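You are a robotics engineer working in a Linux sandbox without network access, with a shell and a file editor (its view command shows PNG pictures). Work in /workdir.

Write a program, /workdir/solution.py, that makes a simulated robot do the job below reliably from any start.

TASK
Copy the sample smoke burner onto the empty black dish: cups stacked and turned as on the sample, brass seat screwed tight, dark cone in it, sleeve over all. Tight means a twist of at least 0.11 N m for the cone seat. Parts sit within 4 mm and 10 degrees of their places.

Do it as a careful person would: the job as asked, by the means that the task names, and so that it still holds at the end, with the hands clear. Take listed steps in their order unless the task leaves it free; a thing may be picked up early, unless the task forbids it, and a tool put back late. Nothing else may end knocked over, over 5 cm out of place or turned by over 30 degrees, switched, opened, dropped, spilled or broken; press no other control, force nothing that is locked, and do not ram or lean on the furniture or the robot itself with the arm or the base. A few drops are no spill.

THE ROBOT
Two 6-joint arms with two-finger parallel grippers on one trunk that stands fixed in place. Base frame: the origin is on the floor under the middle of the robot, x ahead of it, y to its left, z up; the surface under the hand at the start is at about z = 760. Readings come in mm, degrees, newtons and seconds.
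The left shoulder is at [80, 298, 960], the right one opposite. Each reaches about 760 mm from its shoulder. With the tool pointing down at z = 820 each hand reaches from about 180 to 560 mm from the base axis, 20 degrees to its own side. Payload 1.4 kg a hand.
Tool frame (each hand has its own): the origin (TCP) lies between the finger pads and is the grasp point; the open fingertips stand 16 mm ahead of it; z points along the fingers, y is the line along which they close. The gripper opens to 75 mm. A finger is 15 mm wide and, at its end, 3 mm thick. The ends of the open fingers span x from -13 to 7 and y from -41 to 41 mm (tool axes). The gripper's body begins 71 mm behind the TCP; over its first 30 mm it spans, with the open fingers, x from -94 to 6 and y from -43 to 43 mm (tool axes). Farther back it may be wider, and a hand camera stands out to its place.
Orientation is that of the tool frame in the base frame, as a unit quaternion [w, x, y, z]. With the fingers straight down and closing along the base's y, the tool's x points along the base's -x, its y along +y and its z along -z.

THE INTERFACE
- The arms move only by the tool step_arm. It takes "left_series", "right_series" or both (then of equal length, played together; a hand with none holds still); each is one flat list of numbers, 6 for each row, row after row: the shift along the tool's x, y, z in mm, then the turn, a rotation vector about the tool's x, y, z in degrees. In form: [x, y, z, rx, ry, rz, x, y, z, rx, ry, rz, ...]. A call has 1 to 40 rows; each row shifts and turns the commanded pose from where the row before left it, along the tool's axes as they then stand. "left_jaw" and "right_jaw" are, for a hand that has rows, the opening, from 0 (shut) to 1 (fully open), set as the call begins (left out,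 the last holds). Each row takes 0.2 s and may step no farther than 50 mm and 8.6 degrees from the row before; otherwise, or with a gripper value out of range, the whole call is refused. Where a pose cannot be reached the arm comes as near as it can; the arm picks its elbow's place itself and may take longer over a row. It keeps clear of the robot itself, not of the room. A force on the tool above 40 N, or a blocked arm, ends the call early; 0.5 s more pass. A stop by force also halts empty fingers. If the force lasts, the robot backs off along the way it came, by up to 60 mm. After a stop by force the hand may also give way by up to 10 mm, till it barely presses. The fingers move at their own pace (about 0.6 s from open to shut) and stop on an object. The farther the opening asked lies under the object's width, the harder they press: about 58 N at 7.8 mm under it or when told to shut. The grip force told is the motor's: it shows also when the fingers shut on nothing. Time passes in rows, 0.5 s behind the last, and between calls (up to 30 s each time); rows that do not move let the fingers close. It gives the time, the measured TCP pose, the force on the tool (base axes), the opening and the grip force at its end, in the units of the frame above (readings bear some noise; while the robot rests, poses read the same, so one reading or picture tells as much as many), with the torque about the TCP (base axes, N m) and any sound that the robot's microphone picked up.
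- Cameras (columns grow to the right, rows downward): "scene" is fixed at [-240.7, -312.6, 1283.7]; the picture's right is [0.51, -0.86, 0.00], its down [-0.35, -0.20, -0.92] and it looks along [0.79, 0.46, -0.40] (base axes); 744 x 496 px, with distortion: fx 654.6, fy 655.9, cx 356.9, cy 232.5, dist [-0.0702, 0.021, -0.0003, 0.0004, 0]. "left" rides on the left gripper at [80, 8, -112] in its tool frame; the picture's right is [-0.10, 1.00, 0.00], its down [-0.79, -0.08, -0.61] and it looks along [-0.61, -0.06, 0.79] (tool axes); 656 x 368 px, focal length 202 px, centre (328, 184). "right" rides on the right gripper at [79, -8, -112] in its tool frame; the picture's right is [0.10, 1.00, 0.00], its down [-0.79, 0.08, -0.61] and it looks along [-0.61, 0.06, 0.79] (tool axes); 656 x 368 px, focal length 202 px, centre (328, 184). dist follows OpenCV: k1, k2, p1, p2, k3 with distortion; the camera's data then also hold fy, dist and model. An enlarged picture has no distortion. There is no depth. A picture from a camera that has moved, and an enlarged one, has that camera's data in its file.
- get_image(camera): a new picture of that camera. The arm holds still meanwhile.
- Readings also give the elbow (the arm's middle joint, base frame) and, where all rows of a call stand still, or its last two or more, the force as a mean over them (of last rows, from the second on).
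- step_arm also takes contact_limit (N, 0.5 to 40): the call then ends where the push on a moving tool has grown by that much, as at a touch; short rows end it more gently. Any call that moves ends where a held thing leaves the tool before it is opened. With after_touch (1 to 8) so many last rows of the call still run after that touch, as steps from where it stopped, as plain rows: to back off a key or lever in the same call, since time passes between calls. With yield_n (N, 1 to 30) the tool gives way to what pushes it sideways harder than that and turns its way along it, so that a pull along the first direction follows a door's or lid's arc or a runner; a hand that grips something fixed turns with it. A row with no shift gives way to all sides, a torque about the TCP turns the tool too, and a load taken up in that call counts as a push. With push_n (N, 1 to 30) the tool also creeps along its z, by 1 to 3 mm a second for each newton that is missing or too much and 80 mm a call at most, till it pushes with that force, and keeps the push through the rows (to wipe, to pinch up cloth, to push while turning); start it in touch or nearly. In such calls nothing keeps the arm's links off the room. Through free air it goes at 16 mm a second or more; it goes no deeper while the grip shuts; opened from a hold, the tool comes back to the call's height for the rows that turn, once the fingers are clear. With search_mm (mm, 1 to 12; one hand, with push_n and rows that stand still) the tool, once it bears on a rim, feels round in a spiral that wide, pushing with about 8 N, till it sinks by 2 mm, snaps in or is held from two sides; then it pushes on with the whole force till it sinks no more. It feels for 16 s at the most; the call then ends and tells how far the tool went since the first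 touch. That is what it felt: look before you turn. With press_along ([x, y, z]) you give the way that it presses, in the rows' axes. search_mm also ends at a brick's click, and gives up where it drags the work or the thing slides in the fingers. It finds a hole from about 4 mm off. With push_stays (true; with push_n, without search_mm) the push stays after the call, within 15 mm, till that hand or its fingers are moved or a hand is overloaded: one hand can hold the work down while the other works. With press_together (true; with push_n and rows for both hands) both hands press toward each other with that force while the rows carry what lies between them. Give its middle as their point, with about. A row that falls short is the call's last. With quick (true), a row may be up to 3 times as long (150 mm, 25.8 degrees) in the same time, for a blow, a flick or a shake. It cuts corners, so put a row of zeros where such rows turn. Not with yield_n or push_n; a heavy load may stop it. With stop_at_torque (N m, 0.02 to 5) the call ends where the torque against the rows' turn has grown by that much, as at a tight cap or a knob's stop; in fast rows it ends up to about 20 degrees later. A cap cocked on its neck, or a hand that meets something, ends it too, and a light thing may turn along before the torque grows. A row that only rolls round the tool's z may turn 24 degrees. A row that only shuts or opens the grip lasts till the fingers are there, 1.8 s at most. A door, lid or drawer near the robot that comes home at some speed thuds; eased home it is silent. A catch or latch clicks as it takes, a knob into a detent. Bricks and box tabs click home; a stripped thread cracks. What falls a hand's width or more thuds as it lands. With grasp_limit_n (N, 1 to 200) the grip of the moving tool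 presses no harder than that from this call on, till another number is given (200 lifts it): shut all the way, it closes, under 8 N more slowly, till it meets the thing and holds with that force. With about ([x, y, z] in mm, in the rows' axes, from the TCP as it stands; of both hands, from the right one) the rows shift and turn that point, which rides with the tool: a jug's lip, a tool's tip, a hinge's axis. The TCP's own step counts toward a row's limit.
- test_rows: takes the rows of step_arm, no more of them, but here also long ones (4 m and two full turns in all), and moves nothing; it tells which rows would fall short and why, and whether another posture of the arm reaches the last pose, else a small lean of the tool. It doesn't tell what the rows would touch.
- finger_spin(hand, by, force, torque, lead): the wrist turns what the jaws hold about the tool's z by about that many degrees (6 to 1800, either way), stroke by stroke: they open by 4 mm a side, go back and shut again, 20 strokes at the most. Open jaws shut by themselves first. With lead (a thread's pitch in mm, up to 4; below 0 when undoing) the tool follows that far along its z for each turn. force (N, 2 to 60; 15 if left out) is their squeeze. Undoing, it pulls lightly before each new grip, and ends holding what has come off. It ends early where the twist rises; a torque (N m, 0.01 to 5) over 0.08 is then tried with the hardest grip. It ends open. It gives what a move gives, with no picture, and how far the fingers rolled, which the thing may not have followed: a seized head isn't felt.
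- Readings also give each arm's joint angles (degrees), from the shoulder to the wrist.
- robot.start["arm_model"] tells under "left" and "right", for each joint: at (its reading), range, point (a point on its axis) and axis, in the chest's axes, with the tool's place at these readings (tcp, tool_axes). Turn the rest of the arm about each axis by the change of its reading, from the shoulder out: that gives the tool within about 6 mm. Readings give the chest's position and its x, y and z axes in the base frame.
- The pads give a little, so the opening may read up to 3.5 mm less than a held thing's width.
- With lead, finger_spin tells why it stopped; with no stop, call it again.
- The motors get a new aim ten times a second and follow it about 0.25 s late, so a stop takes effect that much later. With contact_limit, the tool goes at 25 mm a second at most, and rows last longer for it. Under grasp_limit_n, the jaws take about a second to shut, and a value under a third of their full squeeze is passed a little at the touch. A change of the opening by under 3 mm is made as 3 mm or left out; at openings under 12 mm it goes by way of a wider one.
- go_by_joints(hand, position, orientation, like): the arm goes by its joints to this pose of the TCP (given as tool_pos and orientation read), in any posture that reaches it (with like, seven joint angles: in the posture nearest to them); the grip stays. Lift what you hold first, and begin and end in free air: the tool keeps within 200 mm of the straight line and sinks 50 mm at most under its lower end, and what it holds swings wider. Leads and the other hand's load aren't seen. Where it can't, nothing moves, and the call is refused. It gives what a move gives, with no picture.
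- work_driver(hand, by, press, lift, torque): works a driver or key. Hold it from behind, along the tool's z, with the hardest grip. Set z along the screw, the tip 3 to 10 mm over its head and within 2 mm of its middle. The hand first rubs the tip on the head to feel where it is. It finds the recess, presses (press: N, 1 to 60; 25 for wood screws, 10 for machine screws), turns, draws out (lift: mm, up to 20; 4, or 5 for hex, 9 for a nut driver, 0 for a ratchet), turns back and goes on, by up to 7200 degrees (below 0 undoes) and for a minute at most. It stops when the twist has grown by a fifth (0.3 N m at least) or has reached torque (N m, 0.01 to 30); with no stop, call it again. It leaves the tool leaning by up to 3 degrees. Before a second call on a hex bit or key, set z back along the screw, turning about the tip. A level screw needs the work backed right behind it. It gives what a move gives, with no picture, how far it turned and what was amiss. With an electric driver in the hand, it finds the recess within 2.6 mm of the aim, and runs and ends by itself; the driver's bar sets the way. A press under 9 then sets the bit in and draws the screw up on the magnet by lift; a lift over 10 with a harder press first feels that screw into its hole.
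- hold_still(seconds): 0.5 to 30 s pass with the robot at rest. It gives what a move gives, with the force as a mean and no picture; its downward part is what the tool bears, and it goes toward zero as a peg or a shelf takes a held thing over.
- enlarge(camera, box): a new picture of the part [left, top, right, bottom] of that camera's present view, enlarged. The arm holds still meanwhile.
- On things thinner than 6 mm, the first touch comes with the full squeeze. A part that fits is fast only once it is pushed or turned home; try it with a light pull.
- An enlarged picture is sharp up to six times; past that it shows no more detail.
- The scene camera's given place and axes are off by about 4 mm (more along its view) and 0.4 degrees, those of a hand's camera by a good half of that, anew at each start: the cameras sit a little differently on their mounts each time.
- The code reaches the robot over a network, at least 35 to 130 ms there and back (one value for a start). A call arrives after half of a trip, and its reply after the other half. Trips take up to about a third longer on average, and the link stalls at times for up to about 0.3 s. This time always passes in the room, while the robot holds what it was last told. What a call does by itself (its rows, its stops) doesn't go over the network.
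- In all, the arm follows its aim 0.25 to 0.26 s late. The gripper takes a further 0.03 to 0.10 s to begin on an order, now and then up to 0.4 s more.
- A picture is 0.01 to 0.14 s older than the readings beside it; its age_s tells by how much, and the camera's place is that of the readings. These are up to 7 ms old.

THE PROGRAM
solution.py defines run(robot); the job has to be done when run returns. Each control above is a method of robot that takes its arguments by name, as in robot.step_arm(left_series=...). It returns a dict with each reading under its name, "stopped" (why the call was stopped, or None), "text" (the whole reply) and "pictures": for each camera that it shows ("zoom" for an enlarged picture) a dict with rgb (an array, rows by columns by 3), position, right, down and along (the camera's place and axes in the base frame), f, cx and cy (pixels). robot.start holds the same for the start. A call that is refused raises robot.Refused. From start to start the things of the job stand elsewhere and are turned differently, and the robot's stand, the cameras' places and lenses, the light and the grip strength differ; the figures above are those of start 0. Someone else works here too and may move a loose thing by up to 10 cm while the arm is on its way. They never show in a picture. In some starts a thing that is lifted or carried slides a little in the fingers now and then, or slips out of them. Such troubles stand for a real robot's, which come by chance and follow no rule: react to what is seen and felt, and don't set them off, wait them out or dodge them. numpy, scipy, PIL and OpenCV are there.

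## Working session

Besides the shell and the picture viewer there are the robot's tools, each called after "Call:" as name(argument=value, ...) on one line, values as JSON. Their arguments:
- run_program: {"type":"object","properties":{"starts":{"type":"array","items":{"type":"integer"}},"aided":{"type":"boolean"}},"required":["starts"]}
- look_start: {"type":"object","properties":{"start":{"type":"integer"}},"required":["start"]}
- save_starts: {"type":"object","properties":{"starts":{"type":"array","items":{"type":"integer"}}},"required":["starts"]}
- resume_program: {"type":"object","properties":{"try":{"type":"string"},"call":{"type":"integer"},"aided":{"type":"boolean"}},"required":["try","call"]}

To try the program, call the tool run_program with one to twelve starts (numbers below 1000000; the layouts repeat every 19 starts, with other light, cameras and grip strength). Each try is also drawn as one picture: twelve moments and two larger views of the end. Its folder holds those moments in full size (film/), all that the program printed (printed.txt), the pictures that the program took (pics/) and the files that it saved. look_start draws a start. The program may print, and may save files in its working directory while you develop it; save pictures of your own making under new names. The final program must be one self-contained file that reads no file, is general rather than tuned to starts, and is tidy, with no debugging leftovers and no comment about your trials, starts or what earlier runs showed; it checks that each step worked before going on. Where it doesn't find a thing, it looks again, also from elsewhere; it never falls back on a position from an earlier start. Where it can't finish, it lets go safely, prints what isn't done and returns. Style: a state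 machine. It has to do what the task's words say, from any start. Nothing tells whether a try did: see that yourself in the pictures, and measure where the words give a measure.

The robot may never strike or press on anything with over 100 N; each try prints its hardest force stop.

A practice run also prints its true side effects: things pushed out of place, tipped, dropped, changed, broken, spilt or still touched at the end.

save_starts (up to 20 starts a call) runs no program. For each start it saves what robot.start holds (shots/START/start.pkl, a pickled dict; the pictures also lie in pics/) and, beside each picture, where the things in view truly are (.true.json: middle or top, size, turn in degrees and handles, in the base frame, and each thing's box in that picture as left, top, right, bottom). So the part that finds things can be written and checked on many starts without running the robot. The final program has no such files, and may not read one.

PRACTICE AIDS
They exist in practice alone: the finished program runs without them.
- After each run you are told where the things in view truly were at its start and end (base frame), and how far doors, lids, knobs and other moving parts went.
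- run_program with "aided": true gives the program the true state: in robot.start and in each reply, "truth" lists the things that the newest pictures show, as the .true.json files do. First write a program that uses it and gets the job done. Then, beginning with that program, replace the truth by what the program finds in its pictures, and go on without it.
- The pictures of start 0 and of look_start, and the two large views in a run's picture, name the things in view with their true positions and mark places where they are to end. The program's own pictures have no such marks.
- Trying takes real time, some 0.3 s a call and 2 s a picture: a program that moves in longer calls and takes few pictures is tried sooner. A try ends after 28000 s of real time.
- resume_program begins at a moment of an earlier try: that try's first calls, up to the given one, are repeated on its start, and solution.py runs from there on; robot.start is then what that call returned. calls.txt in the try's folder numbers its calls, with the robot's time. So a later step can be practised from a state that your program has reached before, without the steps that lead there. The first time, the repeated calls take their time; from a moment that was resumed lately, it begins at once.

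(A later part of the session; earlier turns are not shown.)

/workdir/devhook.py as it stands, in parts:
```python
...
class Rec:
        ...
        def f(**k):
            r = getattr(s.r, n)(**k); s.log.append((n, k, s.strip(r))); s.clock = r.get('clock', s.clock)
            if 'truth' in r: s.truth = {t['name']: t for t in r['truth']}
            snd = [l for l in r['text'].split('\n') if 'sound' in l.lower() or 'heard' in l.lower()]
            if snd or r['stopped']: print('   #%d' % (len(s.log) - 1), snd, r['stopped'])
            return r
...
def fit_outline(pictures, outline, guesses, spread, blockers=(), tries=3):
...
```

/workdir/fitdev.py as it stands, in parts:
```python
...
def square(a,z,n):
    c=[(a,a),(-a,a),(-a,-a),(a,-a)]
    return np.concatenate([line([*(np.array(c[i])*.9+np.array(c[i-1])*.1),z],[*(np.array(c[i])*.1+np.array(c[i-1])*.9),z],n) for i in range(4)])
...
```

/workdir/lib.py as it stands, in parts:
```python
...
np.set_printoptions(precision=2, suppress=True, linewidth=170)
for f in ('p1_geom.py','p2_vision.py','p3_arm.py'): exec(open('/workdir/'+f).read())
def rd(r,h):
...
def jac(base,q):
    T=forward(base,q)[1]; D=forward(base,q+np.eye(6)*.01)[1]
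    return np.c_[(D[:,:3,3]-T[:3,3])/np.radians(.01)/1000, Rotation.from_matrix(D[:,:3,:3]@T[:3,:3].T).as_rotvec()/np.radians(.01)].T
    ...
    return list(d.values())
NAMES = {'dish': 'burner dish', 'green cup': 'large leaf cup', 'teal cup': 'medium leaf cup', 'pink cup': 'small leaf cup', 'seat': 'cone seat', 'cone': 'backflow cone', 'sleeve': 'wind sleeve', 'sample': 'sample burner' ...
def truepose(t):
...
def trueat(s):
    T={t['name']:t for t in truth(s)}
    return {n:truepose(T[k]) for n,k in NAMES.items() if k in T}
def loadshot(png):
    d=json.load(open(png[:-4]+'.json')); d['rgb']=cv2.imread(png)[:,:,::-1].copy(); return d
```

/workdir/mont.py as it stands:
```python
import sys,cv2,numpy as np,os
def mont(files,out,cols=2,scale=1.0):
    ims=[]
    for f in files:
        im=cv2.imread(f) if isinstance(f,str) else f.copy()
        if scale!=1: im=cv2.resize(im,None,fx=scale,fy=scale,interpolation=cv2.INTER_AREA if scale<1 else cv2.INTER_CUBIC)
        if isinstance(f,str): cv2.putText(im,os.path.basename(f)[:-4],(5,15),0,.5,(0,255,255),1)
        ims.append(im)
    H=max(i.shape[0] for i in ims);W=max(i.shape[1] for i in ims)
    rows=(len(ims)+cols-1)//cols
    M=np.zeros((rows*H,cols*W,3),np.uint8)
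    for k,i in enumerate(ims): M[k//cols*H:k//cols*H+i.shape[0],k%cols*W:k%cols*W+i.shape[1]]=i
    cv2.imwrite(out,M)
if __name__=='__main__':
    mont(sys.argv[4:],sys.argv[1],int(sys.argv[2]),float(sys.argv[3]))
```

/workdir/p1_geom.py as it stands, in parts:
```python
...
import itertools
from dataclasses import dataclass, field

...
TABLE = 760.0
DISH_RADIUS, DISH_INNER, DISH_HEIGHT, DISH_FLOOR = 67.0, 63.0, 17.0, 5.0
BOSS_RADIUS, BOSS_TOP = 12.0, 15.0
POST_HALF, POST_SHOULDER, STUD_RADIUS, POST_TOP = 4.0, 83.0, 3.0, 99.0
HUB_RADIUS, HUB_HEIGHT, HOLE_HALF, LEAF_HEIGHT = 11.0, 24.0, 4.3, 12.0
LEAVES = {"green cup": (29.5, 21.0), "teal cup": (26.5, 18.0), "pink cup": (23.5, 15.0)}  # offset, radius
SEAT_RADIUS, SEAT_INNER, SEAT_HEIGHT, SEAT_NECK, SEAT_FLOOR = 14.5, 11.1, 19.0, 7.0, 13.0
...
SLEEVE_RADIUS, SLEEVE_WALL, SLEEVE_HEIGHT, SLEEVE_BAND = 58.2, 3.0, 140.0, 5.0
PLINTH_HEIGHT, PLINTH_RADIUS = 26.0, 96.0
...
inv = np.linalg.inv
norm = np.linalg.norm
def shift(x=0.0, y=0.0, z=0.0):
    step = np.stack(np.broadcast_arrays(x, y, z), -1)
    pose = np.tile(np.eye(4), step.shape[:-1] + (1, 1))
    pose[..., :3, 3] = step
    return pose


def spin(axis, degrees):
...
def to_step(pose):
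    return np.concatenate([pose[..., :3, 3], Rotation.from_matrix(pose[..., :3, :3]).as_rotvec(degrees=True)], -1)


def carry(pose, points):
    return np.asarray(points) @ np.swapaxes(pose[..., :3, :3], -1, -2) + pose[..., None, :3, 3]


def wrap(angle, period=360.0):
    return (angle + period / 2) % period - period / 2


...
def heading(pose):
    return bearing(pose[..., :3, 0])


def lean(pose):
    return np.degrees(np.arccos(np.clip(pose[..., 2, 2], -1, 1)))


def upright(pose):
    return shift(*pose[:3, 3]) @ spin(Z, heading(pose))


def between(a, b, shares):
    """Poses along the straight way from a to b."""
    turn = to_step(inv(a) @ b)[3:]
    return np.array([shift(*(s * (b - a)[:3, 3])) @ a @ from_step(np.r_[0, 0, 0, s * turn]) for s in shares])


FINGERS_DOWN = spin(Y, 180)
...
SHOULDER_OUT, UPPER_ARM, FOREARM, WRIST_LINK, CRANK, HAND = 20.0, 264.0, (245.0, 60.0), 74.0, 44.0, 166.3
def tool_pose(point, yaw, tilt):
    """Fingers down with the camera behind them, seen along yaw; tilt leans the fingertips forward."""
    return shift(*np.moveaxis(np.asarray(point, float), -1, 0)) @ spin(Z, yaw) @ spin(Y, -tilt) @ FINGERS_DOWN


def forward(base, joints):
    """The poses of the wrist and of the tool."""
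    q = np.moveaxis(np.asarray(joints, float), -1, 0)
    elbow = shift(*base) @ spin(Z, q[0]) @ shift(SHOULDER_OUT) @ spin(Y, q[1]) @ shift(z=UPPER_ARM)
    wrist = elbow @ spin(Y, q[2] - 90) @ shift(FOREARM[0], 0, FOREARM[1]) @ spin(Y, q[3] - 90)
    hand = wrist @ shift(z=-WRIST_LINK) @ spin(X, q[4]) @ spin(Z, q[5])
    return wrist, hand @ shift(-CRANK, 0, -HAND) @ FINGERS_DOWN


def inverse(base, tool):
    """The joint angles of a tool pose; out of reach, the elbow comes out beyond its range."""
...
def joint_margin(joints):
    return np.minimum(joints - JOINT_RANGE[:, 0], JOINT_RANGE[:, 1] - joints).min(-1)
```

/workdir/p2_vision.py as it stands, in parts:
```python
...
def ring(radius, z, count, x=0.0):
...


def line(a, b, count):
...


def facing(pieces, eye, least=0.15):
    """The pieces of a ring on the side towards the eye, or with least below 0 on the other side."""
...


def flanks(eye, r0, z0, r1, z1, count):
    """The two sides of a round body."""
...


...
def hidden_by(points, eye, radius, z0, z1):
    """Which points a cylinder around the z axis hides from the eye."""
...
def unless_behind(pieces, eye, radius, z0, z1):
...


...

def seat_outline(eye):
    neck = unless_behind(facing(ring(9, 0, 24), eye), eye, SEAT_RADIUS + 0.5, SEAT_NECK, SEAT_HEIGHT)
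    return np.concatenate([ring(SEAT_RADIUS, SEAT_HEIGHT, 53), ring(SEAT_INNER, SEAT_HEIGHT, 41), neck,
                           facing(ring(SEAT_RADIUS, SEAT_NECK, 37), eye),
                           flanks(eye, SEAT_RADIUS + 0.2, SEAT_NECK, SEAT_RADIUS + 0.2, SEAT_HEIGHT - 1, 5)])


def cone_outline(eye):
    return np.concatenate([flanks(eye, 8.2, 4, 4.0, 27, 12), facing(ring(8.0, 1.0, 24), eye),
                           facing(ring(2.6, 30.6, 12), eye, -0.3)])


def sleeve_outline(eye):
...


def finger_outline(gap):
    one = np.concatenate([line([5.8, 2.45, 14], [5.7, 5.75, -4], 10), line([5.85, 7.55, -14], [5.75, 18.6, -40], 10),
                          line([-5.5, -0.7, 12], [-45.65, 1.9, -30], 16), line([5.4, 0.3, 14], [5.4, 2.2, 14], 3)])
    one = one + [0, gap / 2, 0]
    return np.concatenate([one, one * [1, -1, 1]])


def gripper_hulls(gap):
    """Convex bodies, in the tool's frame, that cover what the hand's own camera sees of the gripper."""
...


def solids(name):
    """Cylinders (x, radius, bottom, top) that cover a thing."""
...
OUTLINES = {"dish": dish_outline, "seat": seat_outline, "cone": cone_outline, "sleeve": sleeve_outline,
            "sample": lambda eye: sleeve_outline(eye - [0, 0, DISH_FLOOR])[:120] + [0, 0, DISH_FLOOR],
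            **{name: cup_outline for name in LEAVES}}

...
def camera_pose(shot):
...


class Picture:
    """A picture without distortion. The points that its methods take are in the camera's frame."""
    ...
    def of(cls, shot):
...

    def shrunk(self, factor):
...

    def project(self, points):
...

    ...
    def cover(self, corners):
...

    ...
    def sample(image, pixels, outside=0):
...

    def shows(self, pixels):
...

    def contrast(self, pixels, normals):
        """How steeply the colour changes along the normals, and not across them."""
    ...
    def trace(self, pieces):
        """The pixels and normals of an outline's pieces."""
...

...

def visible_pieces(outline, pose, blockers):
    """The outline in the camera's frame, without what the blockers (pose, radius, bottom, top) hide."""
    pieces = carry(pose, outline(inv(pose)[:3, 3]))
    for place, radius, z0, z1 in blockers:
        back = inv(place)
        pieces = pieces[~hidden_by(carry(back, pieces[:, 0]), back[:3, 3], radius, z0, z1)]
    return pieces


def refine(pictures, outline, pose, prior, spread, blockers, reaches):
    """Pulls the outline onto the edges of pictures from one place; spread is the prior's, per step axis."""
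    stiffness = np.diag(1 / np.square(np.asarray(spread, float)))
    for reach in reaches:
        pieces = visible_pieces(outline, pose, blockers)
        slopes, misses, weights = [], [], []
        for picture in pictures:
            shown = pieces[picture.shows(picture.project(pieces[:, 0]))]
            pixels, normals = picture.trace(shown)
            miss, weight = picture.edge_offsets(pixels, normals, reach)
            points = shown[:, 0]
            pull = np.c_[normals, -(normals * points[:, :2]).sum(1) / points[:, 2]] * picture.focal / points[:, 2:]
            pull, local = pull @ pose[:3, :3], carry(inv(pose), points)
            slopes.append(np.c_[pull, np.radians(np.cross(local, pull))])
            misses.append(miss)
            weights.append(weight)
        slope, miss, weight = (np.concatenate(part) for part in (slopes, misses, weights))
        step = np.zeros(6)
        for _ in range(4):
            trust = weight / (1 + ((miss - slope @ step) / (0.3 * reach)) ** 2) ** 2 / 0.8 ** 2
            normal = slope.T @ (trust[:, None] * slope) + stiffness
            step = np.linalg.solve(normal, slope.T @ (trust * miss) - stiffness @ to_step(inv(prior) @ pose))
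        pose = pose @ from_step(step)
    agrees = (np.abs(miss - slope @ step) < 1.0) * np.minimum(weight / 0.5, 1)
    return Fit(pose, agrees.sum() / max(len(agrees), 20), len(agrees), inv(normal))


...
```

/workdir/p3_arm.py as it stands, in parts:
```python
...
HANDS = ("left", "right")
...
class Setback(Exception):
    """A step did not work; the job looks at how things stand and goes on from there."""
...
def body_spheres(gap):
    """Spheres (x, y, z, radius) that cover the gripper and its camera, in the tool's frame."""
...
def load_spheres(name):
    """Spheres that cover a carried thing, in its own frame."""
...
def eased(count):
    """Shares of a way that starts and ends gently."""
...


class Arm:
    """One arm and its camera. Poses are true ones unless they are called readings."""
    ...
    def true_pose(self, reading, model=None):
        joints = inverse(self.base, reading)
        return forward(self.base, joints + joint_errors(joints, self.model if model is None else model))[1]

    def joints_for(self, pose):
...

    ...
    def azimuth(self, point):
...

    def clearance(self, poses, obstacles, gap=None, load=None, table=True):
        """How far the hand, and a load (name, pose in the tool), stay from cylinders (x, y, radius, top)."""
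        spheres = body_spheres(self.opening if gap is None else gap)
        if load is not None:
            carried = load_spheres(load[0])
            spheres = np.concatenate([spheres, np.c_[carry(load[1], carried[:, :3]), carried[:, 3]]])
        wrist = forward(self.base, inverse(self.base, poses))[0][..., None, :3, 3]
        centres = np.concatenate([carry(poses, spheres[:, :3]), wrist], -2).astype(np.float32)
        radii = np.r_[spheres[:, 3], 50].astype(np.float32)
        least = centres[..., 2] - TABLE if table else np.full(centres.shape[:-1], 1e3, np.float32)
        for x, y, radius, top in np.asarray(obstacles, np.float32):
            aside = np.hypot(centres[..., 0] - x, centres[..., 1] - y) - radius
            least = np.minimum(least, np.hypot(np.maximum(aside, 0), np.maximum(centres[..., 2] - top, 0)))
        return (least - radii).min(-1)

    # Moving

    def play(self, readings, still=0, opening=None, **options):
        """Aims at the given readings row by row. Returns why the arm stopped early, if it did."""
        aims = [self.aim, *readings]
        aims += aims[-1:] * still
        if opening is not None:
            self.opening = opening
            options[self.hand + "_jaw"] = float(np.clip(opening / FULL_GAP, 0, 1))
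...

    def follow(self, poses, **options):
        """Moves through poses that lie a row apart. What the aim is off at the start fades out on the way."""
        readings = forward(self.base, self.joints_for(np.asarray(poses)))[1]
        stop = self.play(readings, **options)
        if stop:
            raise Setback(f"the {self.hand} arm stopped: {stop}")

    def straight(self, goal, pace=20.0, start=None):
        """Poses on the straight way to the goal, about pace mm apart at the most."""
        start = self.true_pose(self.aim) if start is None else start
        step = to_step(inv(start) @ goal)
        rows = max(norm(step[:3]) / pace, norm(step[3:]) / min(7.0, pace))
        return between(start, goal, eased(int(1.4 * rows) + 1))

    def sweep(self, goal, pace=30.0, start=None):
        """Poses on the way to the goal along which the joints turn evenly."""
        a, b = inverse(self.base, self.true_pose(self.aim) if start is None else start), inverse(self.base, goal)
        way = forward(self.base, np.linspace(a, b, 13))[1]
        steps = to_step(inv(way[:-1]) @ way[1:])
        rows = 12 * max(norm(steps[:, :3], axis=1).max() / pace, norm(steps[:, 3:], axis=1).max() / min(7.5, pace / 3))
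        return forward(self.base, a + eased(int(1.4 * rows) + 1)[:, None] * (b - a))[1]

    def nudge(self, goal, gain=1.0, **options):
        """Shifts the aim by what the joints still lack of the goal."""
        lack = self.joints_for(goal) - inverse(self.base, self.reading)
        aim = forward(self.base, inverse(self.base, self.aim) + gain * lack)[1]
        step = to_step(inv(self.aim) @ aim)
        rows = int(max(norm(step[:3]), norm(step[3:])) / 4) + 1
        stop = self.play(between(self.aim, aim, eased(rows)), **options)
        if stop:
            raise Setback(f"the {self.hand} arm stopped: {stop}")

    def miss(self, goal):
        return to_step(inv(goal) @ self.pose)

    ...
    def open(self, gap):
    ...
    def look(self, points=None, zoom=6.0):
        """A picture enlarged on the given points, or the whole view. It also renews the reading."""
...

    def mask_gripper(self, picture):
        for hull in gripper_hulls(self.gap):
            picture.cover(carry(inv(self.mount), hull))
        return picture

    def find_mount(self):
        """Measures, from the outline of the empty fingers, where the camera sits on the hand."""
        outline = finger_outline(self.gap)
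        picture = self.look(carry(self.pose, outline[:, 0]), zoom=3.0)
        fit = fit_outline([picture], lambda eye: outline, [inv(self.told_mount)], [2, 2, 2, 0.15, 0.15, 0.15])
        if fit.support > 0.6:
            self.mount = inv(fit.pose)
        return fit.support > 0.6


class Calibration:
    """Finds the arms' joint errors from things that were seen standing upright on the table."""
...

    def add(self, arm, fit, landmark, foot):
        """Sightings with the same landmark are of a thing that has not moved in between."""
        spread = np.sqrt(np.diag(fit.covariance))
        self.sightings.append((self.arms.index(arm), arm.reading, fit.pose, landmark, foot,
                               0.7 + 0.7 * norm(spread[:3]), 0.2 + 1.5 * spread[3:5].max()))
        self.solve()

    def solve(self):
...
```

View /workdir/v/a.png

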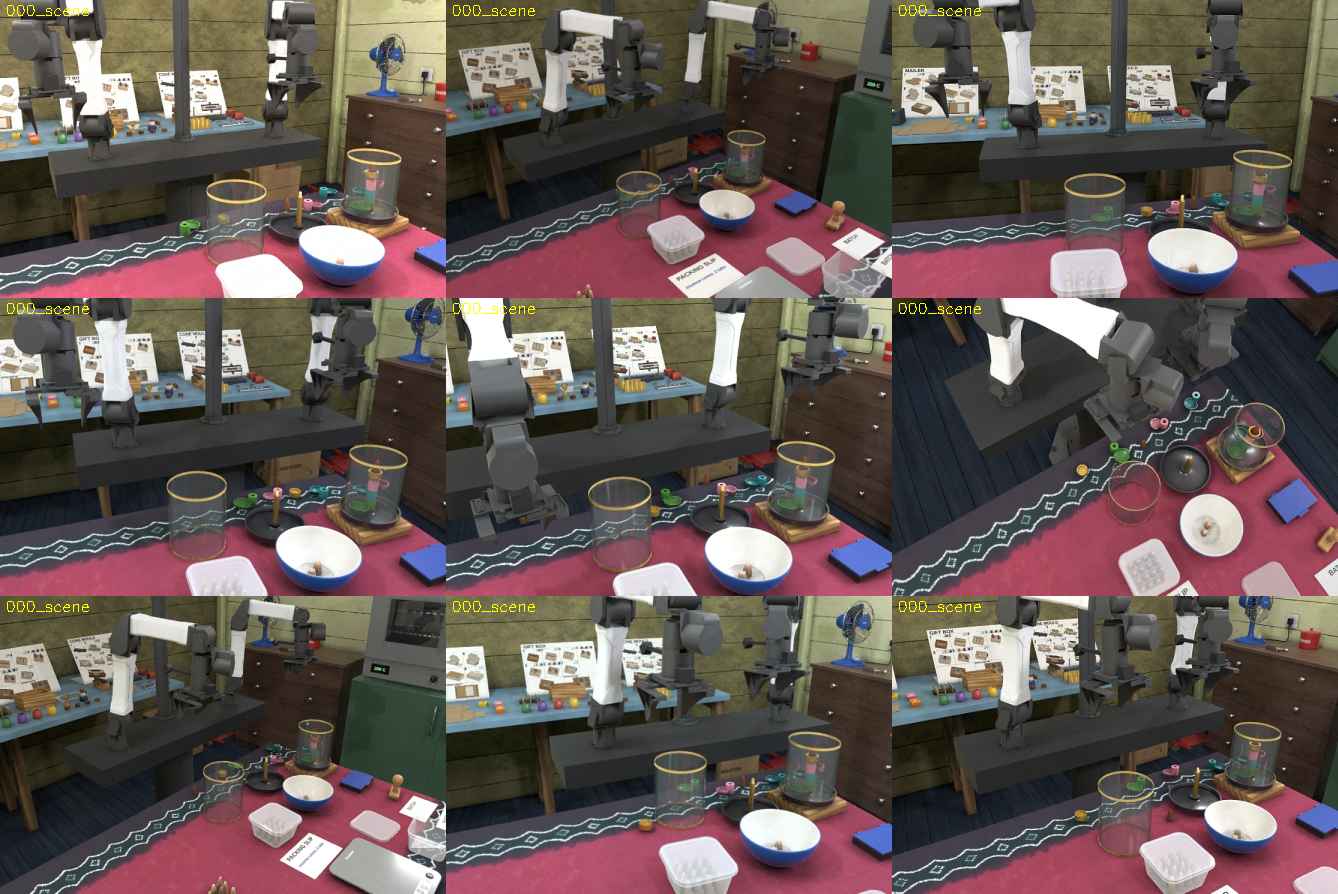

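```bash
cd /workdir && cat > p2b_search.py <<'E'

# ---------------------------------------------------------------------------------------------------
# Searching the table by edges and colours
# ---------------------------------------------------------------------------------------------------

# Hue, how far it may be off, and the ranges of saturation and of brightness.
COLOURS = {"gold": (43, 13, (0.33, 0.95), (0.22, 1.0)), "green cup": (108, 25, (0.25, 1.0), (0.15, 1.0)),
           "teal cup": (178, 16, (0.35, 1.0), (0.28, 1.0)), "pink cup": (337, 16, (0.12, 0.52), (0.35, 1.0)),
           "brown": (18, 13, (0.3, 0.75), (0.1, 0.55)), "black": (0, 180, (0.0, 0.3), (0.0, 0.35))}


def likeness(rgb, colour):
    """From 0 to 1: how well each of the RGB values fits a colour."""
    hue, saturation, value = cv2.cvtColor(rgb.reshape(-1, 1, 3).astype(np.float32) / 255, cv2.COLOR_RGB2HSV)[:, 0].T
    middle, width, saturations, values = COLOURS[colour]
    off = [np.maximum(np.abs(wrap(hue - middle)) - width, 0) / 7,
           (saturation - saturation.clip(*saturations)) / 0.07, (value - value.clip(*values)) / 0.07]
    return np.exp(-np.square(off).sum(0)).reshape(rgb.shape[:-1])


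def patches(name, eye):
    """Points on a thing that the eye sees, in groups of one colour."""
    def near_side(radius, *heights):
        return np.concatenate([facing(ring(radius, z, 14), eye, 0.2)[:, 0] for z in heights])

    if name in LEAVES:
        return [(name, np.concatenate([near_side(HUB_RADIUS, 15, 20), ring(8, HUB_HEIGHT, 5)[:, 0]]))]
    if name == "seat":
        return [("gold", np.concatenate([near_side(SEAT_RADIUS, 10, 16), ring(9, SEAT_HEIGHT, 6)[:, 0]]))]
    if name == "cone":
        return [("brown", np.concatenate([ring(4, 5, 5), ring(3, 13, 4), ring(1.5, 22, 3)])[:, 0])]
    if name == "dish":
        return [("gold", line([0, 0, 40], [0, 0, 95], 10)[:, 0]), ("black", ring(45, DISH_FLOOR, 14)[:, 0])]
    rim = ring(SLEEVE_RADIUS - 1, SLEEVE_HEIGHT - SLEEVE_BAND / 2, 36)[:, 0]
    if name == "sleeve":
        return [("gold", rim), ("gold", near_side(SLEEVE_RADIUS, SLEEVE_BAND / 2))]
    return [("gold", rim + [0, 0, DISH_FLOOR]), ("black", near_side(DISH_RADIUS, 6, 11))]


def colour_match(picture, name, pose, moves=np.zeros((1, 3))):
    """How well a thing's colours fit, at its pose in the camera's frame shifted by each of the moves."""
    shares = []
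    for colour, points in patches(name, inv(pose)[:3, 3]):
        pixels = picture.project(carry(pose, points)[:, None] + moves)
        shown = picture.shows(pixels)
        shares.append((likeness(picture.sample(picture.rgb, pixels), colour) * shown).sum(0)
                      / np.maximum(shown.sum(0), 0.6 * len(points) + 1e-3))
    return shares[0] * (0.5 + 0.5 * shares[-1])


def foot_height(name):
    return TABLE + PLINTH_HEIGHT * (name == "sample")


def scan(picture, camera, name, area):
    """The spots (score, x, y) in the area (two corners) at which the picture seems to show the thing."""
    step, side = 2.0, 30
    xs, ys = (np.arange(low, high, step * side) for low, high in zip(*area))
    offsets = np.stack(np.meshgrid(*2 * [np.arange(side) * step], indexing="ij"), -1).reshape(-1, 2)
    back, middle = inv(camera), offsets.mean(0)
    moves = (offsets - middle) @ back[:3, :2].T
    scores, smaller = np.zeros((len(xs), side, len(ys), side), np.float32), {}
    for (i, x), (j, y) in itertools.product(enumerate(xs), enumerate(ys)):
        pose = back @ shift(x + middle[0], y + middle[1], foot_height(name))
        if pose[2, 3] < 80:
            continue
        level = max(0, round(2 * np.log2(picture.focal / pose[2, 3] * step / 1.6)))
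        if level not in smaller:
            smaller[level] = picture.shrunk(0.5 ** (level / 2))
        small = smaller[level]
        colours = colour_match(small, name, pose, moves)
        likely = colours > 0.25
        if likely.any():
            pieces = visible_pieces(OUTLINES[name], pose, [])
            pieces = pieces[::max(1, len(pieces) // 45)]
            strength = small.contrast(small.project(pieces[:, :1] + moves[likely]), small.trace(pieces)[1])
            colours[likely] *= (strength / (strength + 6)).mean(0)
            scores[i, :, j] = (colours * likely).reshape(side, side)
    scores = scores.reshape(len(xs) * side, -1)
    peaks = np.argwhere((scores >= cv2.dilate(scores, np.ones((15, 15)))) & (scores > 0.05))
    return sorted(((scores[i, j], xs[0] + i * step, ys[0] + j * step) for i, j in peaks), reverse=True)

E
python3 - <<'E'
s=open('/workdir/p1_geom.py').read()
s=s.replace("BOSS_RADIUS, BOSS_TOP = 12.0, 15.0","BOSS_RADIUS, BOSS_TOP = 12.0, 18.0")
open('/workdir/p1_geom.py','w').write(s)
s=open('/workdir/lib.py').read().replace("'p2_vision.py',","'p2_vision.py','p2b_search.py',")
open('/workdir/lib.py','w').write(s)
s=open('/workdir/p2_vision.py').read()
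s=s.replace('''            "sample": lambda eye: sleeve_outline(eye - [0, 0, DISH_FLOOR])[:120] + [0, 0, DISH_FLOOR],
''','''            "sample": sample_outline,
''').replace('''def finger_outline(gap):''','''def sample_outline(eye):
    return np.concatenate([*(ring(SLEEVE_RADIUS, DISH_FLOOR + z, 60) for z in (SLEEVE_HEIGHT, SLEEVE_HEIGHT - SLEEVE_BAND)),
                           *(facing(ring(radius, DISH_HEIGHT, 60), eye) for radius in (DISH_RADIUS, DISH_INNER))])


def finger_outline(gap):''')
open('/workdir/p2_vision.py','w').write(s)
E
cat > t10.py <<'E'
from lib import *
import time
for s in range(19):
    sh=loadshot('shots/%d/pics/000_scene.png'%s); A=trueat(s); p=Picture.of(sh); C=camera_pose(sh); out='%2d'%s; t=time.time()
    for n in ('dish','sleeve','sample'):
        c=scan(p,C,n,((260,-440),(660,400)))
        out+=' | %s '%n+' '.join('%.2f(%.0f)'%(a,norm(A[n][:2,3]-[x,y]) if n in A else -1) for a,x,y in c[:3])
    print(out,'%.1fs'%(time.time()-t))
E
python3 t10.py
```

```text
 0 | dish 0.68(4) 0.22(161) 0.20(288) | sleeve 0.34(4) 0.22(371) 0.06(269) | sample 0.53(7) 0.16(274) 0.14(356) 0.6s
 1 | dish 0.39(15) 0.34(484) 0.32(232) | sleeve 0.31(17) 0.29(402) 0.19(326) | sample 0.46(21) 0.20(104) 0.20(77) 0.8s
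 2 | dish 0.38(5) 0.29(350) 0.27(145) | sleeve 0.36(9) 0.18(506) 0.14(329) | sample 0.47(18) 0.18(447) 0.12(145) 0.6s
 3 | dish 0.44(14) 0.34(124) 0.27(29) | sleeve 0.39(441) 0.35(10) 0.13(200) | sample 0.48(-1) 0.22(-1) 0.18(-1) 0.7s
 4 | dish 0.34(342) 0.34(351) 0.30(166) | sleeve 0.33(4) 0.25(408) 0.14(340) | sample 0.50(10) 0.21(239) 0.21(233) 0.8s
 5 | dish 0.43(6) 0.30(166) 0.27(201) | sleeve 0.37(3) 0.28(422) 0.19(302) | sample 0.47(5) 0.28(154) 0.23(177) 0.8s
 6 | dish 0.54(2) 0.29(150) 0.20(77) | sleeve 0.65(1) 0.22(421) 0.14(243) | sample 0.58(3) 0.14(381) 0.13(102) 0.7s
 7 | dish 0.42(12) 0.29(371) 0.28(378) | sleeve 0.60(9) 0.23(429) 0.10(306) | sample 0.52(15) 0.15(274) 0.14(409) 0.7s
 8 | dish 0.42(13) 0.28(186) 0.27(50) | sleeve 0.57(12) 0.22(393) 0.14(121) | sample 0.58(19) 0.20(346) 0.15(304) 0.7s
 9 | dish 0.47(4) 0.27(113) 0.23(156) | sleeve 0.64(3) 0.21(451) 0.10(519) | sample 0.51(-1) 0.17(-1) 0.15(-1) 0.7s
10 | dish 0.34(4) 0.25(388) 0.25(372) | sleeve 0.32(3) 0.25(453) 0.14(344) | sample 0.45(8) 0.10(425) 0.09(117) 0.7s
11 | dish 0.40(4) 0.30(112) 0.28(478) | sleeve 0.42(5) 0.27(395) 0.12(361) | sample 0.51(5) 0.19(357) 0.15(101) 0.7sTraceback (most recent call last):
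  File "/workdir/t10.py", line 6, in <module>
    c=scan(p,C,n,((260,-440),(660,400)))
  File "<string>", line 71, in scan
  File "<string>", line 46, in colour_match
  File "<string>", line 14, in likeness
cv2.error: OpenCV(4.12.0) /io/opencv/modules/imgproc/src/color.cpp:199: error: (-215:Assertion failed) !_src.empty() in function 'cvtColor'
```

```bash
cd /workdir && cat > t11.py <<'E'
from lib import *
import sys
L=pickle.load(open('runs/006_start0/log.pkl','rb')); at,stack,arms,n=pickle.load(open('runs/006_start0/state.pkl','rb'))
model,mount,told,aim,load,held,_=arms[0]
files=sorted(glob.glob('runs/006_start0/pics/*_zoom.png'))
calls=[i for i,l in enumerate(L) if l[0]=='enlarge']; print(len(files),len(calls))
F=dict(zip(calls,files))
def mk(ro=14.5,ri=11.1,zf=13,zn=7):
    def o(eye):
        return np.concatenate([ring(ro,19,53),facing(ring(ri,19,41),eye,-.01),unless_behind(facing(ring(ri,zf,31),eye,-.5),eye,0,0,0),facing(ring(ro,zn,37),eye),flanks(eye,ro+.2,zn,ro+.2,18,5)])
    return o
from mont import mont
ims=[]
for c in (200,202,204,215,221):
    p=Picture.of(loadshot(F[c]))
    for hull in gripper_hulls(28): p.cover(carry(inv(mount),hull))
    out='%d'%c
    for pm in (2,3,5):
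        q=p.shrunk(pm/(p.focal/150))
        f=fit_outline([q],mk(),[inv(mount)@shift(z=-2)@held],[3,3,3,2,2,2]); H=mount@f.pose
        out+=' | %.2f %s %s'%(f.support,(H@shift(z=14))[:3,3].round(1),to_step(inv(held)@H)[3:5].round(1))
    print(out)
    im=p.rgb[:,:,::-1].copy()
    for u in p.project(visible_pieces(mk(),f.pose,[])[:,0]): cv2.circle(im,tuple(int(x*16) for x in u),14,(0,0,255),-1,cv2.LINE_AA,4)
    ims.append(im[60:330,170:490])
mont(ims,'v/b.png',3,1.3)
E
python3 t11.py
```

```text
75 75
200 | 0.90 [ 0.9 -0.2 10.2] [-0.1 -0.1] | 0.88 [ 1.  -0.2  9.9] [-0.1 -0.1] | 0.76 [ 0.8 -0.1 10.2] [-0.1 -0.4]
202 | 0.87 [ 0.9 -0.1 10.1] [ 0.1 -0.1] | 0.86 [ 0.9 -0.1 10.2] [ 0.  -0.2] | 0.81 [ 1.  -0.1 10. ] [ 0.1 -0.1]
204 | 0.82 [ 1.9 -0.1 12.4] [0.8 0.3] | 0.85 [ 1.8 -0.1 12.4] [0.9 0. ] | 0.73 [ 2.  -0.2 12. ] [ 1.2 -0.1]
215 | 0.89 [ 1.7 -0.1 12.4] [ 0.3 -0. ] | 0.90 [ 1.8 -0.1 12.3] [0.3 0.1] | 0.79 [ 2.  -0.2 12. ] [ 1.  -0.2]
221 | 0.89 [ 1.6 -0.1 12.6] [ 0.3 -0. ] | 0.91 [ 1.8 -0.1 12.3] [ 0.5 -0.1] | 0.81 [ 1.8 -0.1 12.3] [-0.1  0.6]
```

```bash
cd /workdir && python3 - <<'E'
from lib import *
from mont import mont
ims=[]
for s in (4,12):
    sh=loadshot('shots/%d/pics/000_scene.png'%s); p=Picture.of(sh); C=camera_pose(sh); im=p.rgb[:,:,::-1].copy(); im=cv2.convertScaleAbs(im,alpha=1.6)
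    for x0,x1,y,z0,z1,c in ((-100,120,380,840,892,(0,255,0)),):
        P=np.array(list(itertools.product((x0,x1),(-y,y),(z0,z1))),float); U=p.project(carry(inv(C),P)).round().astype(int)
        for i in range(8):
            for b in (1,2,4):
                if i&b==0: cv2.line(im,tuple(map(int,U[i])),tuple(map(int,U[i|b])),c,1)
    ims.append(im[100:400] if s==4 else im[30:330])
mont(ims,'v/b.png',2,.9)
E
```

```text
(no output)
```

View /workdir/v/b.png

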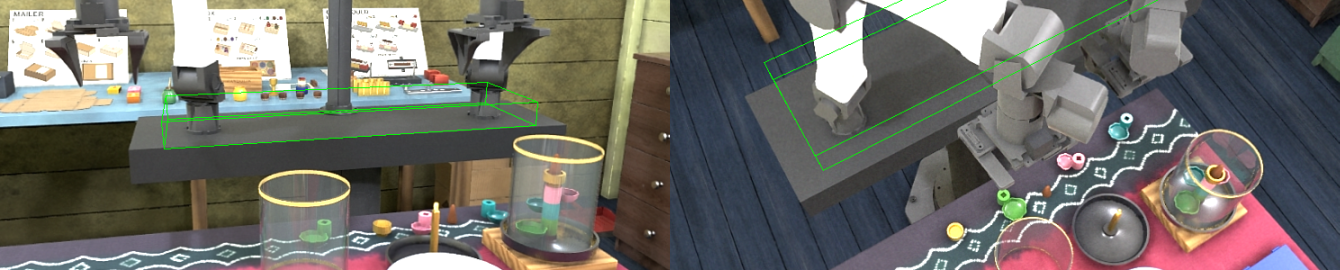

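```bash
cd /workdir && python3 - <<'E'
from lib import *
def ray(s,u):
    sh=loadshot('shots/%d/pics/000_scene.png'%s); p=Picture.of(sh); C=camera_pose(sh); d=C[:3,:3]@p.ray(np.array(u,float)); return C[:3,3],d/norm(d)
for a,b in (((144,264),(148,253)),((152,230),(83,132)),((145.5,304),(161,277))):
    A=np.zeros((3,3));B=np.zeros(3)
    for o,d in (ray(4,a),ray(12,b)): M=np.eye(3)-np.outer(d,d); A+=M; B+=M@o
    print(np.linalg.solve(A,B))
E
```

```text
[ 166.28 -432.25  859.85]
[ -91.78 -438.48  850.22]
[ 179.63 -434.67  798.17]
```

```bash
cd /workdir
python3 - <<'E'
s=open('/workdir/p2_vision.py').read()
a=s.index('def seat_outline'); b=s.index('def cone_outline')
s=s[:a]+'''def seat_outline(eye):
    return np.concatenate([ring(SEAT_RADIUS, SEAT_HEIGHT, 53), facing(ring(SEAT_INNER, SEAT_HEIGHT, 41), eye, -0.01),
                           facing(ring(SEAT_INNER, SEAT_FLOOR, 31), eye, -0.5),
                           facing(ring(SEAT_RADIUS, SEAT_NECK, 37), eye),
                           flanks(eye, SEAT_RADIUS + 0.2, SEAT_NECK, SEAT_RADIUS + 0.2, SEAT_HEIGHT - 1, 5)])


'''+s[b:]
open('/workdir/p2_vision.py','w').write(s)

s=open('/workdir/p2b_search.py').read()
s=s.replace("facing(ring(radius, z, 14), eye, 0.2)[:, 0] for z in heights])","facing(ring(radius, z, 14), eye * [9, 9, 1], 0.2)[:, 0] for z in heights])")
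s+='''
def leaf_matches(picture, name, pose, turns, blockers=()):
    """How well the colours fit a cup's leaf, with the cup at its pose turned by each of the turns."""
    offset, radius = LEAVES[name]
    leaf = np.concatenate([ring(radius - 2, LEAF_HEIGHT - 1, 14, offset), ring(radius / 2, 6, 8, offset)])[:, 0]
    points = carry(pose @ spin(Z, turns), leaf).reshape(-1, 3)
    pixels = picture.project(points)
    shown = picture.shows(pixels) & ~concealed(points, [(pose, HUB_RADIUS + 1, 0, HUB_HEIGHT), *blockers])
    fits, shown = likeness(picture.sample(picture.rgb, pixels), name) * shown, shown.reshape(len(turns), -1)
    return fits.reshape(shown.shape).sum(1) / np.maximum(shown.sum(1), len(leaf) / 2)


def peak_direction(turns, matches):
    """The middle of the highest peak of matches around the circle, and how far it stands above the rest."""
    apart = np.abs(wrap(turns - turns[matches.argmax()]))
    weights = np.maximum(matches - matches.max() / 2, 0) * (apart < 70)
    middle = np.degrees(np.angle((weights * np.exp(1j * np.radians(turns))).sum()))
    return middle, matches.max() - matches[apart >= 70].max()

'''
open('/workdir/p2b_search.py','w').write(s)

s=open('/workdir/p2_vision.py').read()
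a=s.index('def visible_pieces'); b=s.index('def refine')
s=s[:a]+'''def concealed(points, blockers):
    """Which points, in the camera's frame, lie behind one of the cylinders (pose, radius, bottom, top)."""
    hidden = np.zeros(len(points), bool)
    for place, radius, z0, z1 in blockers:
        back = inv(place)
        hidden |= hidden_by(carry(back, points), back[:3, 3], radius, z0, z1)
    return hidden


def visible_pieces(outline, pose, blockers):
    pieces = carry(pose, outline(inv(pose)[:3, 3]))
    return pieces[~concealed(pieces[:, 0], blockers)]


'''+s[b:]
open('/workdir/p2_vision.py','w').write(s)

s=open('/workdir/p3_arm.py').read()
a=s.index('    def clearance'); b=s.index('    # Moving')
s=s[:a]+'''    def spheres(self, poses, gap=None, load=None):
        """Centres and radii of spheres that cover the hand, the forearm and a load (name, pose in the tool)."""
        spheres = body_spheres(self.opening if gap is None else gap)
        if load is not None:
            carried = load_spheres(load[0])
            spheres = np.concatenate([spheres, np.c_[carry(load[1], carried[:, :3]), carried[:, 3]]])
        elbow, wrist = (pose[..., None, :3, 3] for pose in links(self.base, inverse(self.base, poses))[:2])
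        forearm = wrist + np.linspace(0, 1, 4)[:, None] * (elbow - wrist)
        centres = np.concatenate([carry(poses, spheres[:, :3]), forearm], -2)
        return centres.astype(np.float32), np.r_[spheres[:, 3], 4 * [50]].astype(np.float32)

    def clearance(self, poses, obstacles, gap=None, load=None):
        """How far the hand and a load stay from upright cylinders (x, y, radius, top), and the hand from the table."""
        centres, radii = self.spheres(poses, gap, load)
        least = np.where(np.arange(len(radii)) < len(body_spheres(0)), centres[..., 2] - TABLE + 5, 1e3)
        for x, y, radius, top in np.asarray(obstacles, np.float32):
            aside = np.hypot(centres[..., 0] - x, centres[..., 1] - y) - radius
            least = np.minimum(least, np.hypot(np.maximum(aside, 0), np.maximum(centres[..., 2] - top, 0)))
        return (least - radii).min(-1)

    def distance(self, poses, other):
        """How far the arm stays from another arm's spheres."""
        centres, radii = self.spheres(poses)
        apart = norm(centres[..., None, :] - other[0].reshape(-1, 3), axis=-1)
        return (apart - radii[:, None] - np.resize(other[1], apart.shape[-1])).min((-1, -2))

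    def margin(self, poses):
        return joint_margin(self.joints_for(poses))

'''+s[b:]
a=s.index('    def follow'); b=s.index('    def straight')
s=s[:a]+'''    def readings_for(self, poses):
        return forward(self.base, self.joints_for(np.asarray(poses)))

    def drive(self, readings, **options):
        stop = self.play(readings, **options)
        if stop:
            raise Setback(f"the {self.hand} arm stopped early ({stop})")

    def follow(self, poses, **options):
        """Aims at poses that lie a row apart."""
        self.drive(self.readings_for(poses), **options)

'''+s[b:]
a=s.index('    def nudge'); b=s.index('    def miss')
s=s[:a]+'''    def circle(self, centre, turn, rise=0.0, pace=7.0):
        """Poses that take the aim round an upright axis."""
        shares = eased(int(1.3 * abs(turn) / pace) + 1)
        x, y, _ = centre
        return shift(x, y, rise * shares) @ spin(Z, turn * shares) @ shift(-x, -y) @ self.true_pose(self.aim)

    def rise(self, height, pace=8.0, **options):
        self.follow(self.straight(shift(z=height) @ self.true_pose(self.aim), pace), **options)

    def nudge(self, goal, gain=1.0, pace=4.0, **options):
        """Shifts the aim by what the joints still lack of the goal."""
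        lack = self.joints_for(goal) - inverse(self.base, self.reading)
        aim = forward(self.base, inverse(self.base, self.aim) + gain * lack)
        step = to_step(inv(self.aim) @ aim)
        rows = int(max(norm(step[:3]) / pace, norm(step[3:]) / 4)) + 1
        self.drive(between(self.aim, aim, eased(rows)), **options)

'''+s[b:]
s=s.replace("self.model if model is None else model))[1]","self.model if model is None else model))")
s=s.replace("np.linspace(a, b, 13))[1]","np.linspace(a, b, 13))").replace("* (b - a))[1]","* (b - a))")
a=s.index('    def mask_gripper'); b=s.index('    def find_mount')
s=s[:a]+'''    def view(self, points=None):
        """As look, with the gripper covered."""
        picture = self.look(points)
        for hull in gripper_hulls(self.gap):
            picture.cover(carry(inv(self.mount), hull))
        return picture

    def sees(self, points):
        """Which of the points lie in the camera's view, clear of the gripper."""
        picture = Picture(self.wide.rgb, self.wide.focal, self.wide.centre)
        for hull in gripper_hulls(self.gap):
            picture.cover(carry(inv(self.mount), hull))
        return picture.shows(picture.project(carry(inv(self.camera), points)))

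'''+s[b:]
open('/workdir/p3_arm.py','w').write(s)

s=open('/workdir/p1_geom.py').read()
s=s.replace('''def forward(base, joints):
    """The poses of the wrist and of the tool."""''','''def links(base, joints):
    """The poses of the elbow, the wrist and the tool."""''').replace('''    return wrist, hand @ shift(-CRANK, 0, -HAND) @ FINGERS_DOWN
''','''    return elbow, wrist, hand @ shift(-CRANK, 0, -HAND) @ FINGERS_DOWN


def forward(base, joints):
    return links(base, joints)[-1]
''').replace("from dataclasses import dataclass, field","from collections import Counter\nfrom dataclasses import dataclass")
open('/workdir/p1_geom.py','w').write(s)
s=open('/workdir/lib.py').read().replace("forward(base,q)[1]","forward(base,q)").replace("*.01)[1]","*.01)")
open('/workdir/lib.py','w').write(s)
E
cat > p4_bench.py <<'E'
# ---------------------------------------------------------------------------------------------------
# The bench: where the things are, how to see them, and how to get about between them
# ---------------------------------------------------------------------------------------------------

THINGS = ("dish", "sample", "sleeve", *LEAVES, "seat", "cone")
SEARCH_AREA = ((170, -470), (650, 430))
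ROBOT_BODY = [(175 - 1e5, 0, 1e5, 862), (0, 0, 35, 1500), (60, 300, 55, 1000), (60, -300, 55, 1000)]
BACK_ROW, BACK_ROW_TOP = 78.0, 835.0  # whatever stands this far behind the dish's middle is kept clear of
LOOKOUTS = [(280, 90, -10, 10), (330, 50, 30, 18), (310, 240, -45, 12), (280, 290, 5, 2)]  # x, y, yaw, tilt
LOOKOUT_HEIGHT = 990.0
DETAIL = {"seat": 3.0, "cone": 4.0}  # pixels per mm; finer pictures show only the knurl and the grain
ALL_ROUND = np.arange(0.0, 360.0, 5.0)


def hull_points(name, pose, margin):
    rings = [ring(radius + margin, z, 12, x) for x, radius, z0, z1 in solids(name) for z in (z0, z1 + margin)]
    return carry(pose, np.concatenate(rings)[:, 0])


def cylinders(name, pose, margin):
    return [(pose @ shift(x), radius + margin, z0, z1) for x, radius, z0, z1 in solids(name)]


@dataclass
class Sighting:
    """A thing's pose in a hand's camera; its place gets better as the arm's errors become known."""
    arm: Arm
    reading: np.ndarray
    pose: np.ndarray

    def place(self):
        return self.arm.true_pose(self.reading) @ self.arm.mount @ self.pose


class Bench:
    def __init__(self, robot):
        self.robot = robot
        self.arms = [Arm(robot, hand) for hand in HANDS]
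        self.calibration = Calibration(self.arms)
        self.standing = {}  # sightings of the things that stand on the table
        self.built = {}     # poses, in the dish's frame, of the parts that are on it
        self.lost = {}      # where things that are missing were last
        self.shifts = Counter()
        self.back_row = []

    def other(self, arm):
        return self.arms[1 - self.arms.index(arm)]

    def place(self, name):
        if name in self.built:
            return self.place("dish") @ self.built[name]
        return upright(self.standing[name].place())

    def places(self):
        return {name: self.place(name) for name in (*self.standing, *(self.built if "dish" in self.standing else ()))}

    def missing(self):
        known = {*self.standing, *self.built, *(arm.load for arm in self.arms)}
        return [name for name in THINGS if name not in known]

    def lose(self, name, pose):
        self.standing.pop(name, None)
        self.built.pop(name, None)
        self.lost[name] = pose
        self.shifts[name] += 1

    def obstacles(self, but=()):
        things = [(*pose[:2, 3], radius, pose[2, 3] + top) for name, place in self.places().items() if name not in but
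                  for pose, radius, _, top in cylinders(name, place, 0)]
        unseen = [(*pose[:2, 3], 160, TABLE + 175) for name, pose in self.lost.items()
                  if name in ("dish", "sample", "sleeve") and name in self.missing()]
        return things + unseen + self.back_row + ROBOT_BODY

    # Seeing

    def blockers(self, arm, name):
        """What may hide the thing from the hand's camera, in that camera's frame."""
        back, blockers = inv(arm.camera), []
        for other, place in self.places().items():
            if other == "dish" and name in LEAVES:
                blockers.append((back @ place, 6.0, 0, POST_TOP))
            elif other not in (name, "dish", "sleeve", "sample"):
                blockers += cylinders(other, back @ place, 0.5)
        if arm.load not in (None, name, "sleeve"):
            blockers += cylinders(arm.load, inv(arm.mount) @ arm.held, 1.5)
        return blockers

    def measure(self, arm, name, guess, spread, turns=(0,), rolls=(0,), post=False):
        """Fits the thing's outline near the guess. Returns the fit and its picture, or twice None."""
        if arm.sees(hull_points(name, guess, 0)).mean() < 0.3:
            return None, None
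        pictures = [arm.view(hull_points(name, guess, 2.5 * spread[0]))]
        if post:
            pictures.append(arm.view(carry(guess, [[0, 0, POST_TOP - 50], [0, 0, POST_TOP + 30]])))
        seen = inv(arm.camera) @ guess
        if name in DETAIL:
            pictures = [pictures[0].shrunk(DETAIL[name] * seen[2, 3] / pictures[0].focal)]
        guesses = [spin(Z, roll) @ seen @ spin(Z, turn) for roll in rolls for turn in turns]
        fit = fit_outline(pictures, OUTLINES[name], guesses, spread, self.blockers(arm, name))
        if fit.support < 0.58 or colour_match(pictures[0], name, fit.pose)[0] < 0.25:
            return None, None
        return fit, pictures[0]

    def sight(self, arm, name, guess=None, slack=4.0, post=False):
        """Looks for a thing standing on the table, at a guessed place or else where it last was."""
        fresh, raw = guess is not None, self.calibration.count(arm) == 0
        guess = (guess if fresh else self.place(name)).copy()
        guess[2, 3] = foot_height(name)
        doubt = 4.0 if raw else 1.8 if self.calibration.count(arm) < 4 else 0.8
        height = 4 * doubt if name not in DETAIL else 1.5 * doubt
        slack = max(slack, 3.5 * doubt)
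        square = fresh and (name in LEAVES or name == "dish") and not raw
        fit, picture = self.measure(arm, name, guess, [slack, slack, height, doubt, doubt, 15 if square else 4],
                                    (0, 30, 60) if square else (0,), (0, -4, 4) if raw else (0,), post)
        if fit is None:
            return False
        found = arm.camera @ fit.pose
        if abs(found[2, 3] - foot_height(name)) > 9 * doubt or lean(found) > 4 + 2 * doubt:
            return False
        if name in LEAVES:
            matches = leaf_matches(picture, name, fit.pose, ALL_ROUND)
            direction, lead = peak_direction(ALL_ROUND, matches)
            if fresh and (lead < 0.12 or abs(wrap(direction, 90)) > 25):
                return False
            if lead >= 0.12:
                fit.pose = fit.pose @ spin(Z, 90 * round(direction / 90))
        if name == "dish" and name in self.lost and fresh:
            fit.pose = fit.pose @ spin(Z, 90 * round(wrap(heading(self.lost[name]) - heading(found)) / 90))
        if not fresh and doubt < 1 and norm((found - guess)[:2, 3]) > 10:
            self.shifts[name] += 1
        self.standing[name] = Sighting(arm, arm.reading, fit.pose)
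        if fit.support > 0.7 and name not in ("sample", *DETAIL):
            self.calibration.add(arm, fit, f"{name} {self.shifts[name]}", TABLE)
        return True

    def confirm(self, arm, name, slack=4.0, post=False):
        """Sights a thing anew. If it is no longer there, it has to be searched for."""
        if not (self.sight(arm, name, slack=slack, post=post) or self.sight(arm, name, slack=12.0, post=post)):
            self.lose(name, self.place(name))
            raise Setback(f"the {name} is not where it was")

    def candidates(self, picture, camera, name):
        """Poses at which a picture may show the thing, without those that other things take up or hide."""
        places, poses = self.places(), []
        for score, x, y in scan(picture, camera, name, SEARCH_AREA):
            pose = shift(x, y, foot_height(name))
            room = solids(name)[0][1]
            taken = any(norm(place[:2, 3] - [x, y]) < 0.8 * (room + min(solids(other)[0][1], DISH_RADIUS))
                        for other, place in places.items() if other != name)
            behind = "sample" in places and name != "sample" and concealed(
                carry(inv(camera) @ pose, [[0, 0, 15]]), [(inv(camera) @ places["sample"], 45, 0, 140)])[0]
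            if score > 0.1 and not taken and not behind:
                poses.append(pose)
        return poses

    def search(self, arm, names, points=None):
        """Searches the hand's present view, or the part of it around the points."""
        picture, reading = arm.view(points), arm.reading
        for name in names:
            for pose in self.candidates(picture, arm.true_pose(reading) @ arm.mount, name)[:2]:
                if self.sight(arm, name, pose):
                    break

    def check_load(self, arm):
        """Measures how the held thing sits in the fingers."""
        fit, _ = self.measure(arm, arm.load, arm.pose @ arm.held, [3, 3, 3, 4, 4, 4])
        if fit is None:
            fit, _ = self.measure(arm, arm.load, arm.pose @ arm.held, [7, 7, 7, 12, 12, 8])
        if fit is not None:
            arm.held = arm.mount @ fit.pose
        return fit is not None

    # Getting about

    def route(self, arm, goal):
        """A way up, across and down to the goal that is as low as the things on the table allow."""
        start, obstacles = arm.true_pose(arm.aim), self.obstacles((arm.load,))
        load = (arm.load, arm.held) if arm.load else None
        other = self.other(arm)
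        other = other.spheres(other.pose, load=(other.load, other.held) if other.load else None)

        def raised(pose):
            poses = [shift(z=height) @ pose for height in (0, 25, 55, 90, 130, 170, 210)]
            return poses[:1] + list(itertools.takewhile(lambda higher: arm.margin(higher) > 2, poses[1:]))

        def room(way):
            return min(arm.clearance(way, obstacles, load=load).min(), arm.distance(way[::2], other).min() - 15)

        middle = np.radians(arm.azimuth((start + goal)[:3, 3] / 2))
        vias = [tool_pose([*arm.base[:2] + out * np.array([np.cos(middle), np.sin(middle)]), 1000],
                          np.degrees(middle), 12) for out in (330, 250)]
        ends = sorted(itertools.product(raised(start), raised(goal)), key=lambda pair: pair[0][2, 3] + pair[1][2, 3])
        best = (-np.inf, None)
        for via, (a, b) in itertools.product([[], vias[:1], vias[1:]], ends):
            across = np.concatenate([arm.sweep(to, start=at) for at, to in zip([a, *via], [*via, b])])
            if arm.margin(across).min() < min(1, arm.margin(start)):
                continue
            clear = room(across)
            if clear > best[0]:
                best = (clear, np.concatenate([arm.straight(a, start=start), across, arm.straight(goal, start=b)]))
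            if clear > 18:
                break
        if best[0] < 4:
            raise Setback(f"the {arm.hand} arm has no clear way")
        return best[1]

    def travel(self, arm, goal, **options):
        step = to_step(inv(arm.true_pose(arm.aim)) @ goal)
        if norm(step[:3]) > 12 or norm(step[3:]) > 4:
            arm.follow(self.route(arm, goal), still=1, **options)

    def park(self, arm):
        self.travel(arm, tool_pose([270, 380 * arm.side, 1000], 10 * arm.side, 10))

    def lookouts(self, arm):
        """Goes to one place after another from which the hand's camera overlooks the table."""
        self.park(self.other(arm))
        for x, y, yaw, tilt in LOOKOUTS:
            pose = tool_pose([x, y * arm.side, LOOKOUT_HEIGHT], yaw * arm.side, tilt)
            if arm.margin(pose) > 1:
                self.travel(arm, pose)
                yield pose

    def viewpoint(self, arm, point, distance, turn=0.0, tilt=15.0, avoid=None):
        """A pose from which the camera sees the point clear of the fingers, as near as may be to the one asked."""
        turns, tilts, far = (a.ravel() for a in np.meshgrid(np.arange(-75, 76, 15), [0, 10, 20, 30, 40], [1, 1.2, 1.45]))
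        poses = tool_pose(np.zeros(3), arm.azimuth(point) + turns, tilts)
        ahead = distance * far[:, None] * np.array([0, -0.24, 0.97])
        poses[:, :3, 3] = point - carry(poses @ arm.mount, ahead[:, None])[:, 0]
        room = arm.clearance(poses, self.obstacles((arm.load,)), load=(arm.load, arm.held) if arm.load else None)
        if avoid is not None:
            room = np.minimum(room, arm.distance(poses, avoid) - 20)
        cost = np.abs(turns - turn) + 1.5 * np.abs(tilts - tilt) + 100 * far
        cost[(arm.margin(poses) < 4) | (room < 25) | (poses[:, 1, 3] * arm.side < -200)] = np.inf
        return poses[cost.argmin()] if np.isfinite(cost.min()) else None

    def nearest_arm(self, point):
        return min(self.arms, key=lambda arm: norm((arm.base - point)[:2]))

    def go_look(self, point, distance, turn=0.0, tilt=15.0):
        """Brings a hand's camera to a view of the point, and returns that arm."""
        near = self.nearest_arm(point)
        for arm in (near, self.other(near)):
            pose = self.viewpoint(arm, point, distance, turn, tilt)
            if pose is not None:
                self.park(self.other(arm))
                self.travel(arm, pose)
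                return arm
        raise Setback("no hand can get a view of the place")

    def scene_hints(self, names):
        """Points at which the fixed camera seems to show the things."""
        shot = self.robot.get_image(camera="scene")["pictures"]["scene"]
        picture, camera = Picture.of(shot), camera_pose(shot)
        return [(name, pose[:3, 3]) for name in names for pose in self.candidates(picture, camera, name)[:2]]


E
python3 - <<'E'
s=open('/workdir/p3_arm.py').read()
s=s.replace('''    def add(self, arm, fit, landmark, foot):''','''    def count(self, arm):
        return sum(sighting[0] == self.arms.index(arm) for sighting in self.sightings)

    def add(self, arm, fit, landmark, foot):''')
open('/workdir/p3_arm.py','w').write(s)
E
```

```text
(no output)
```

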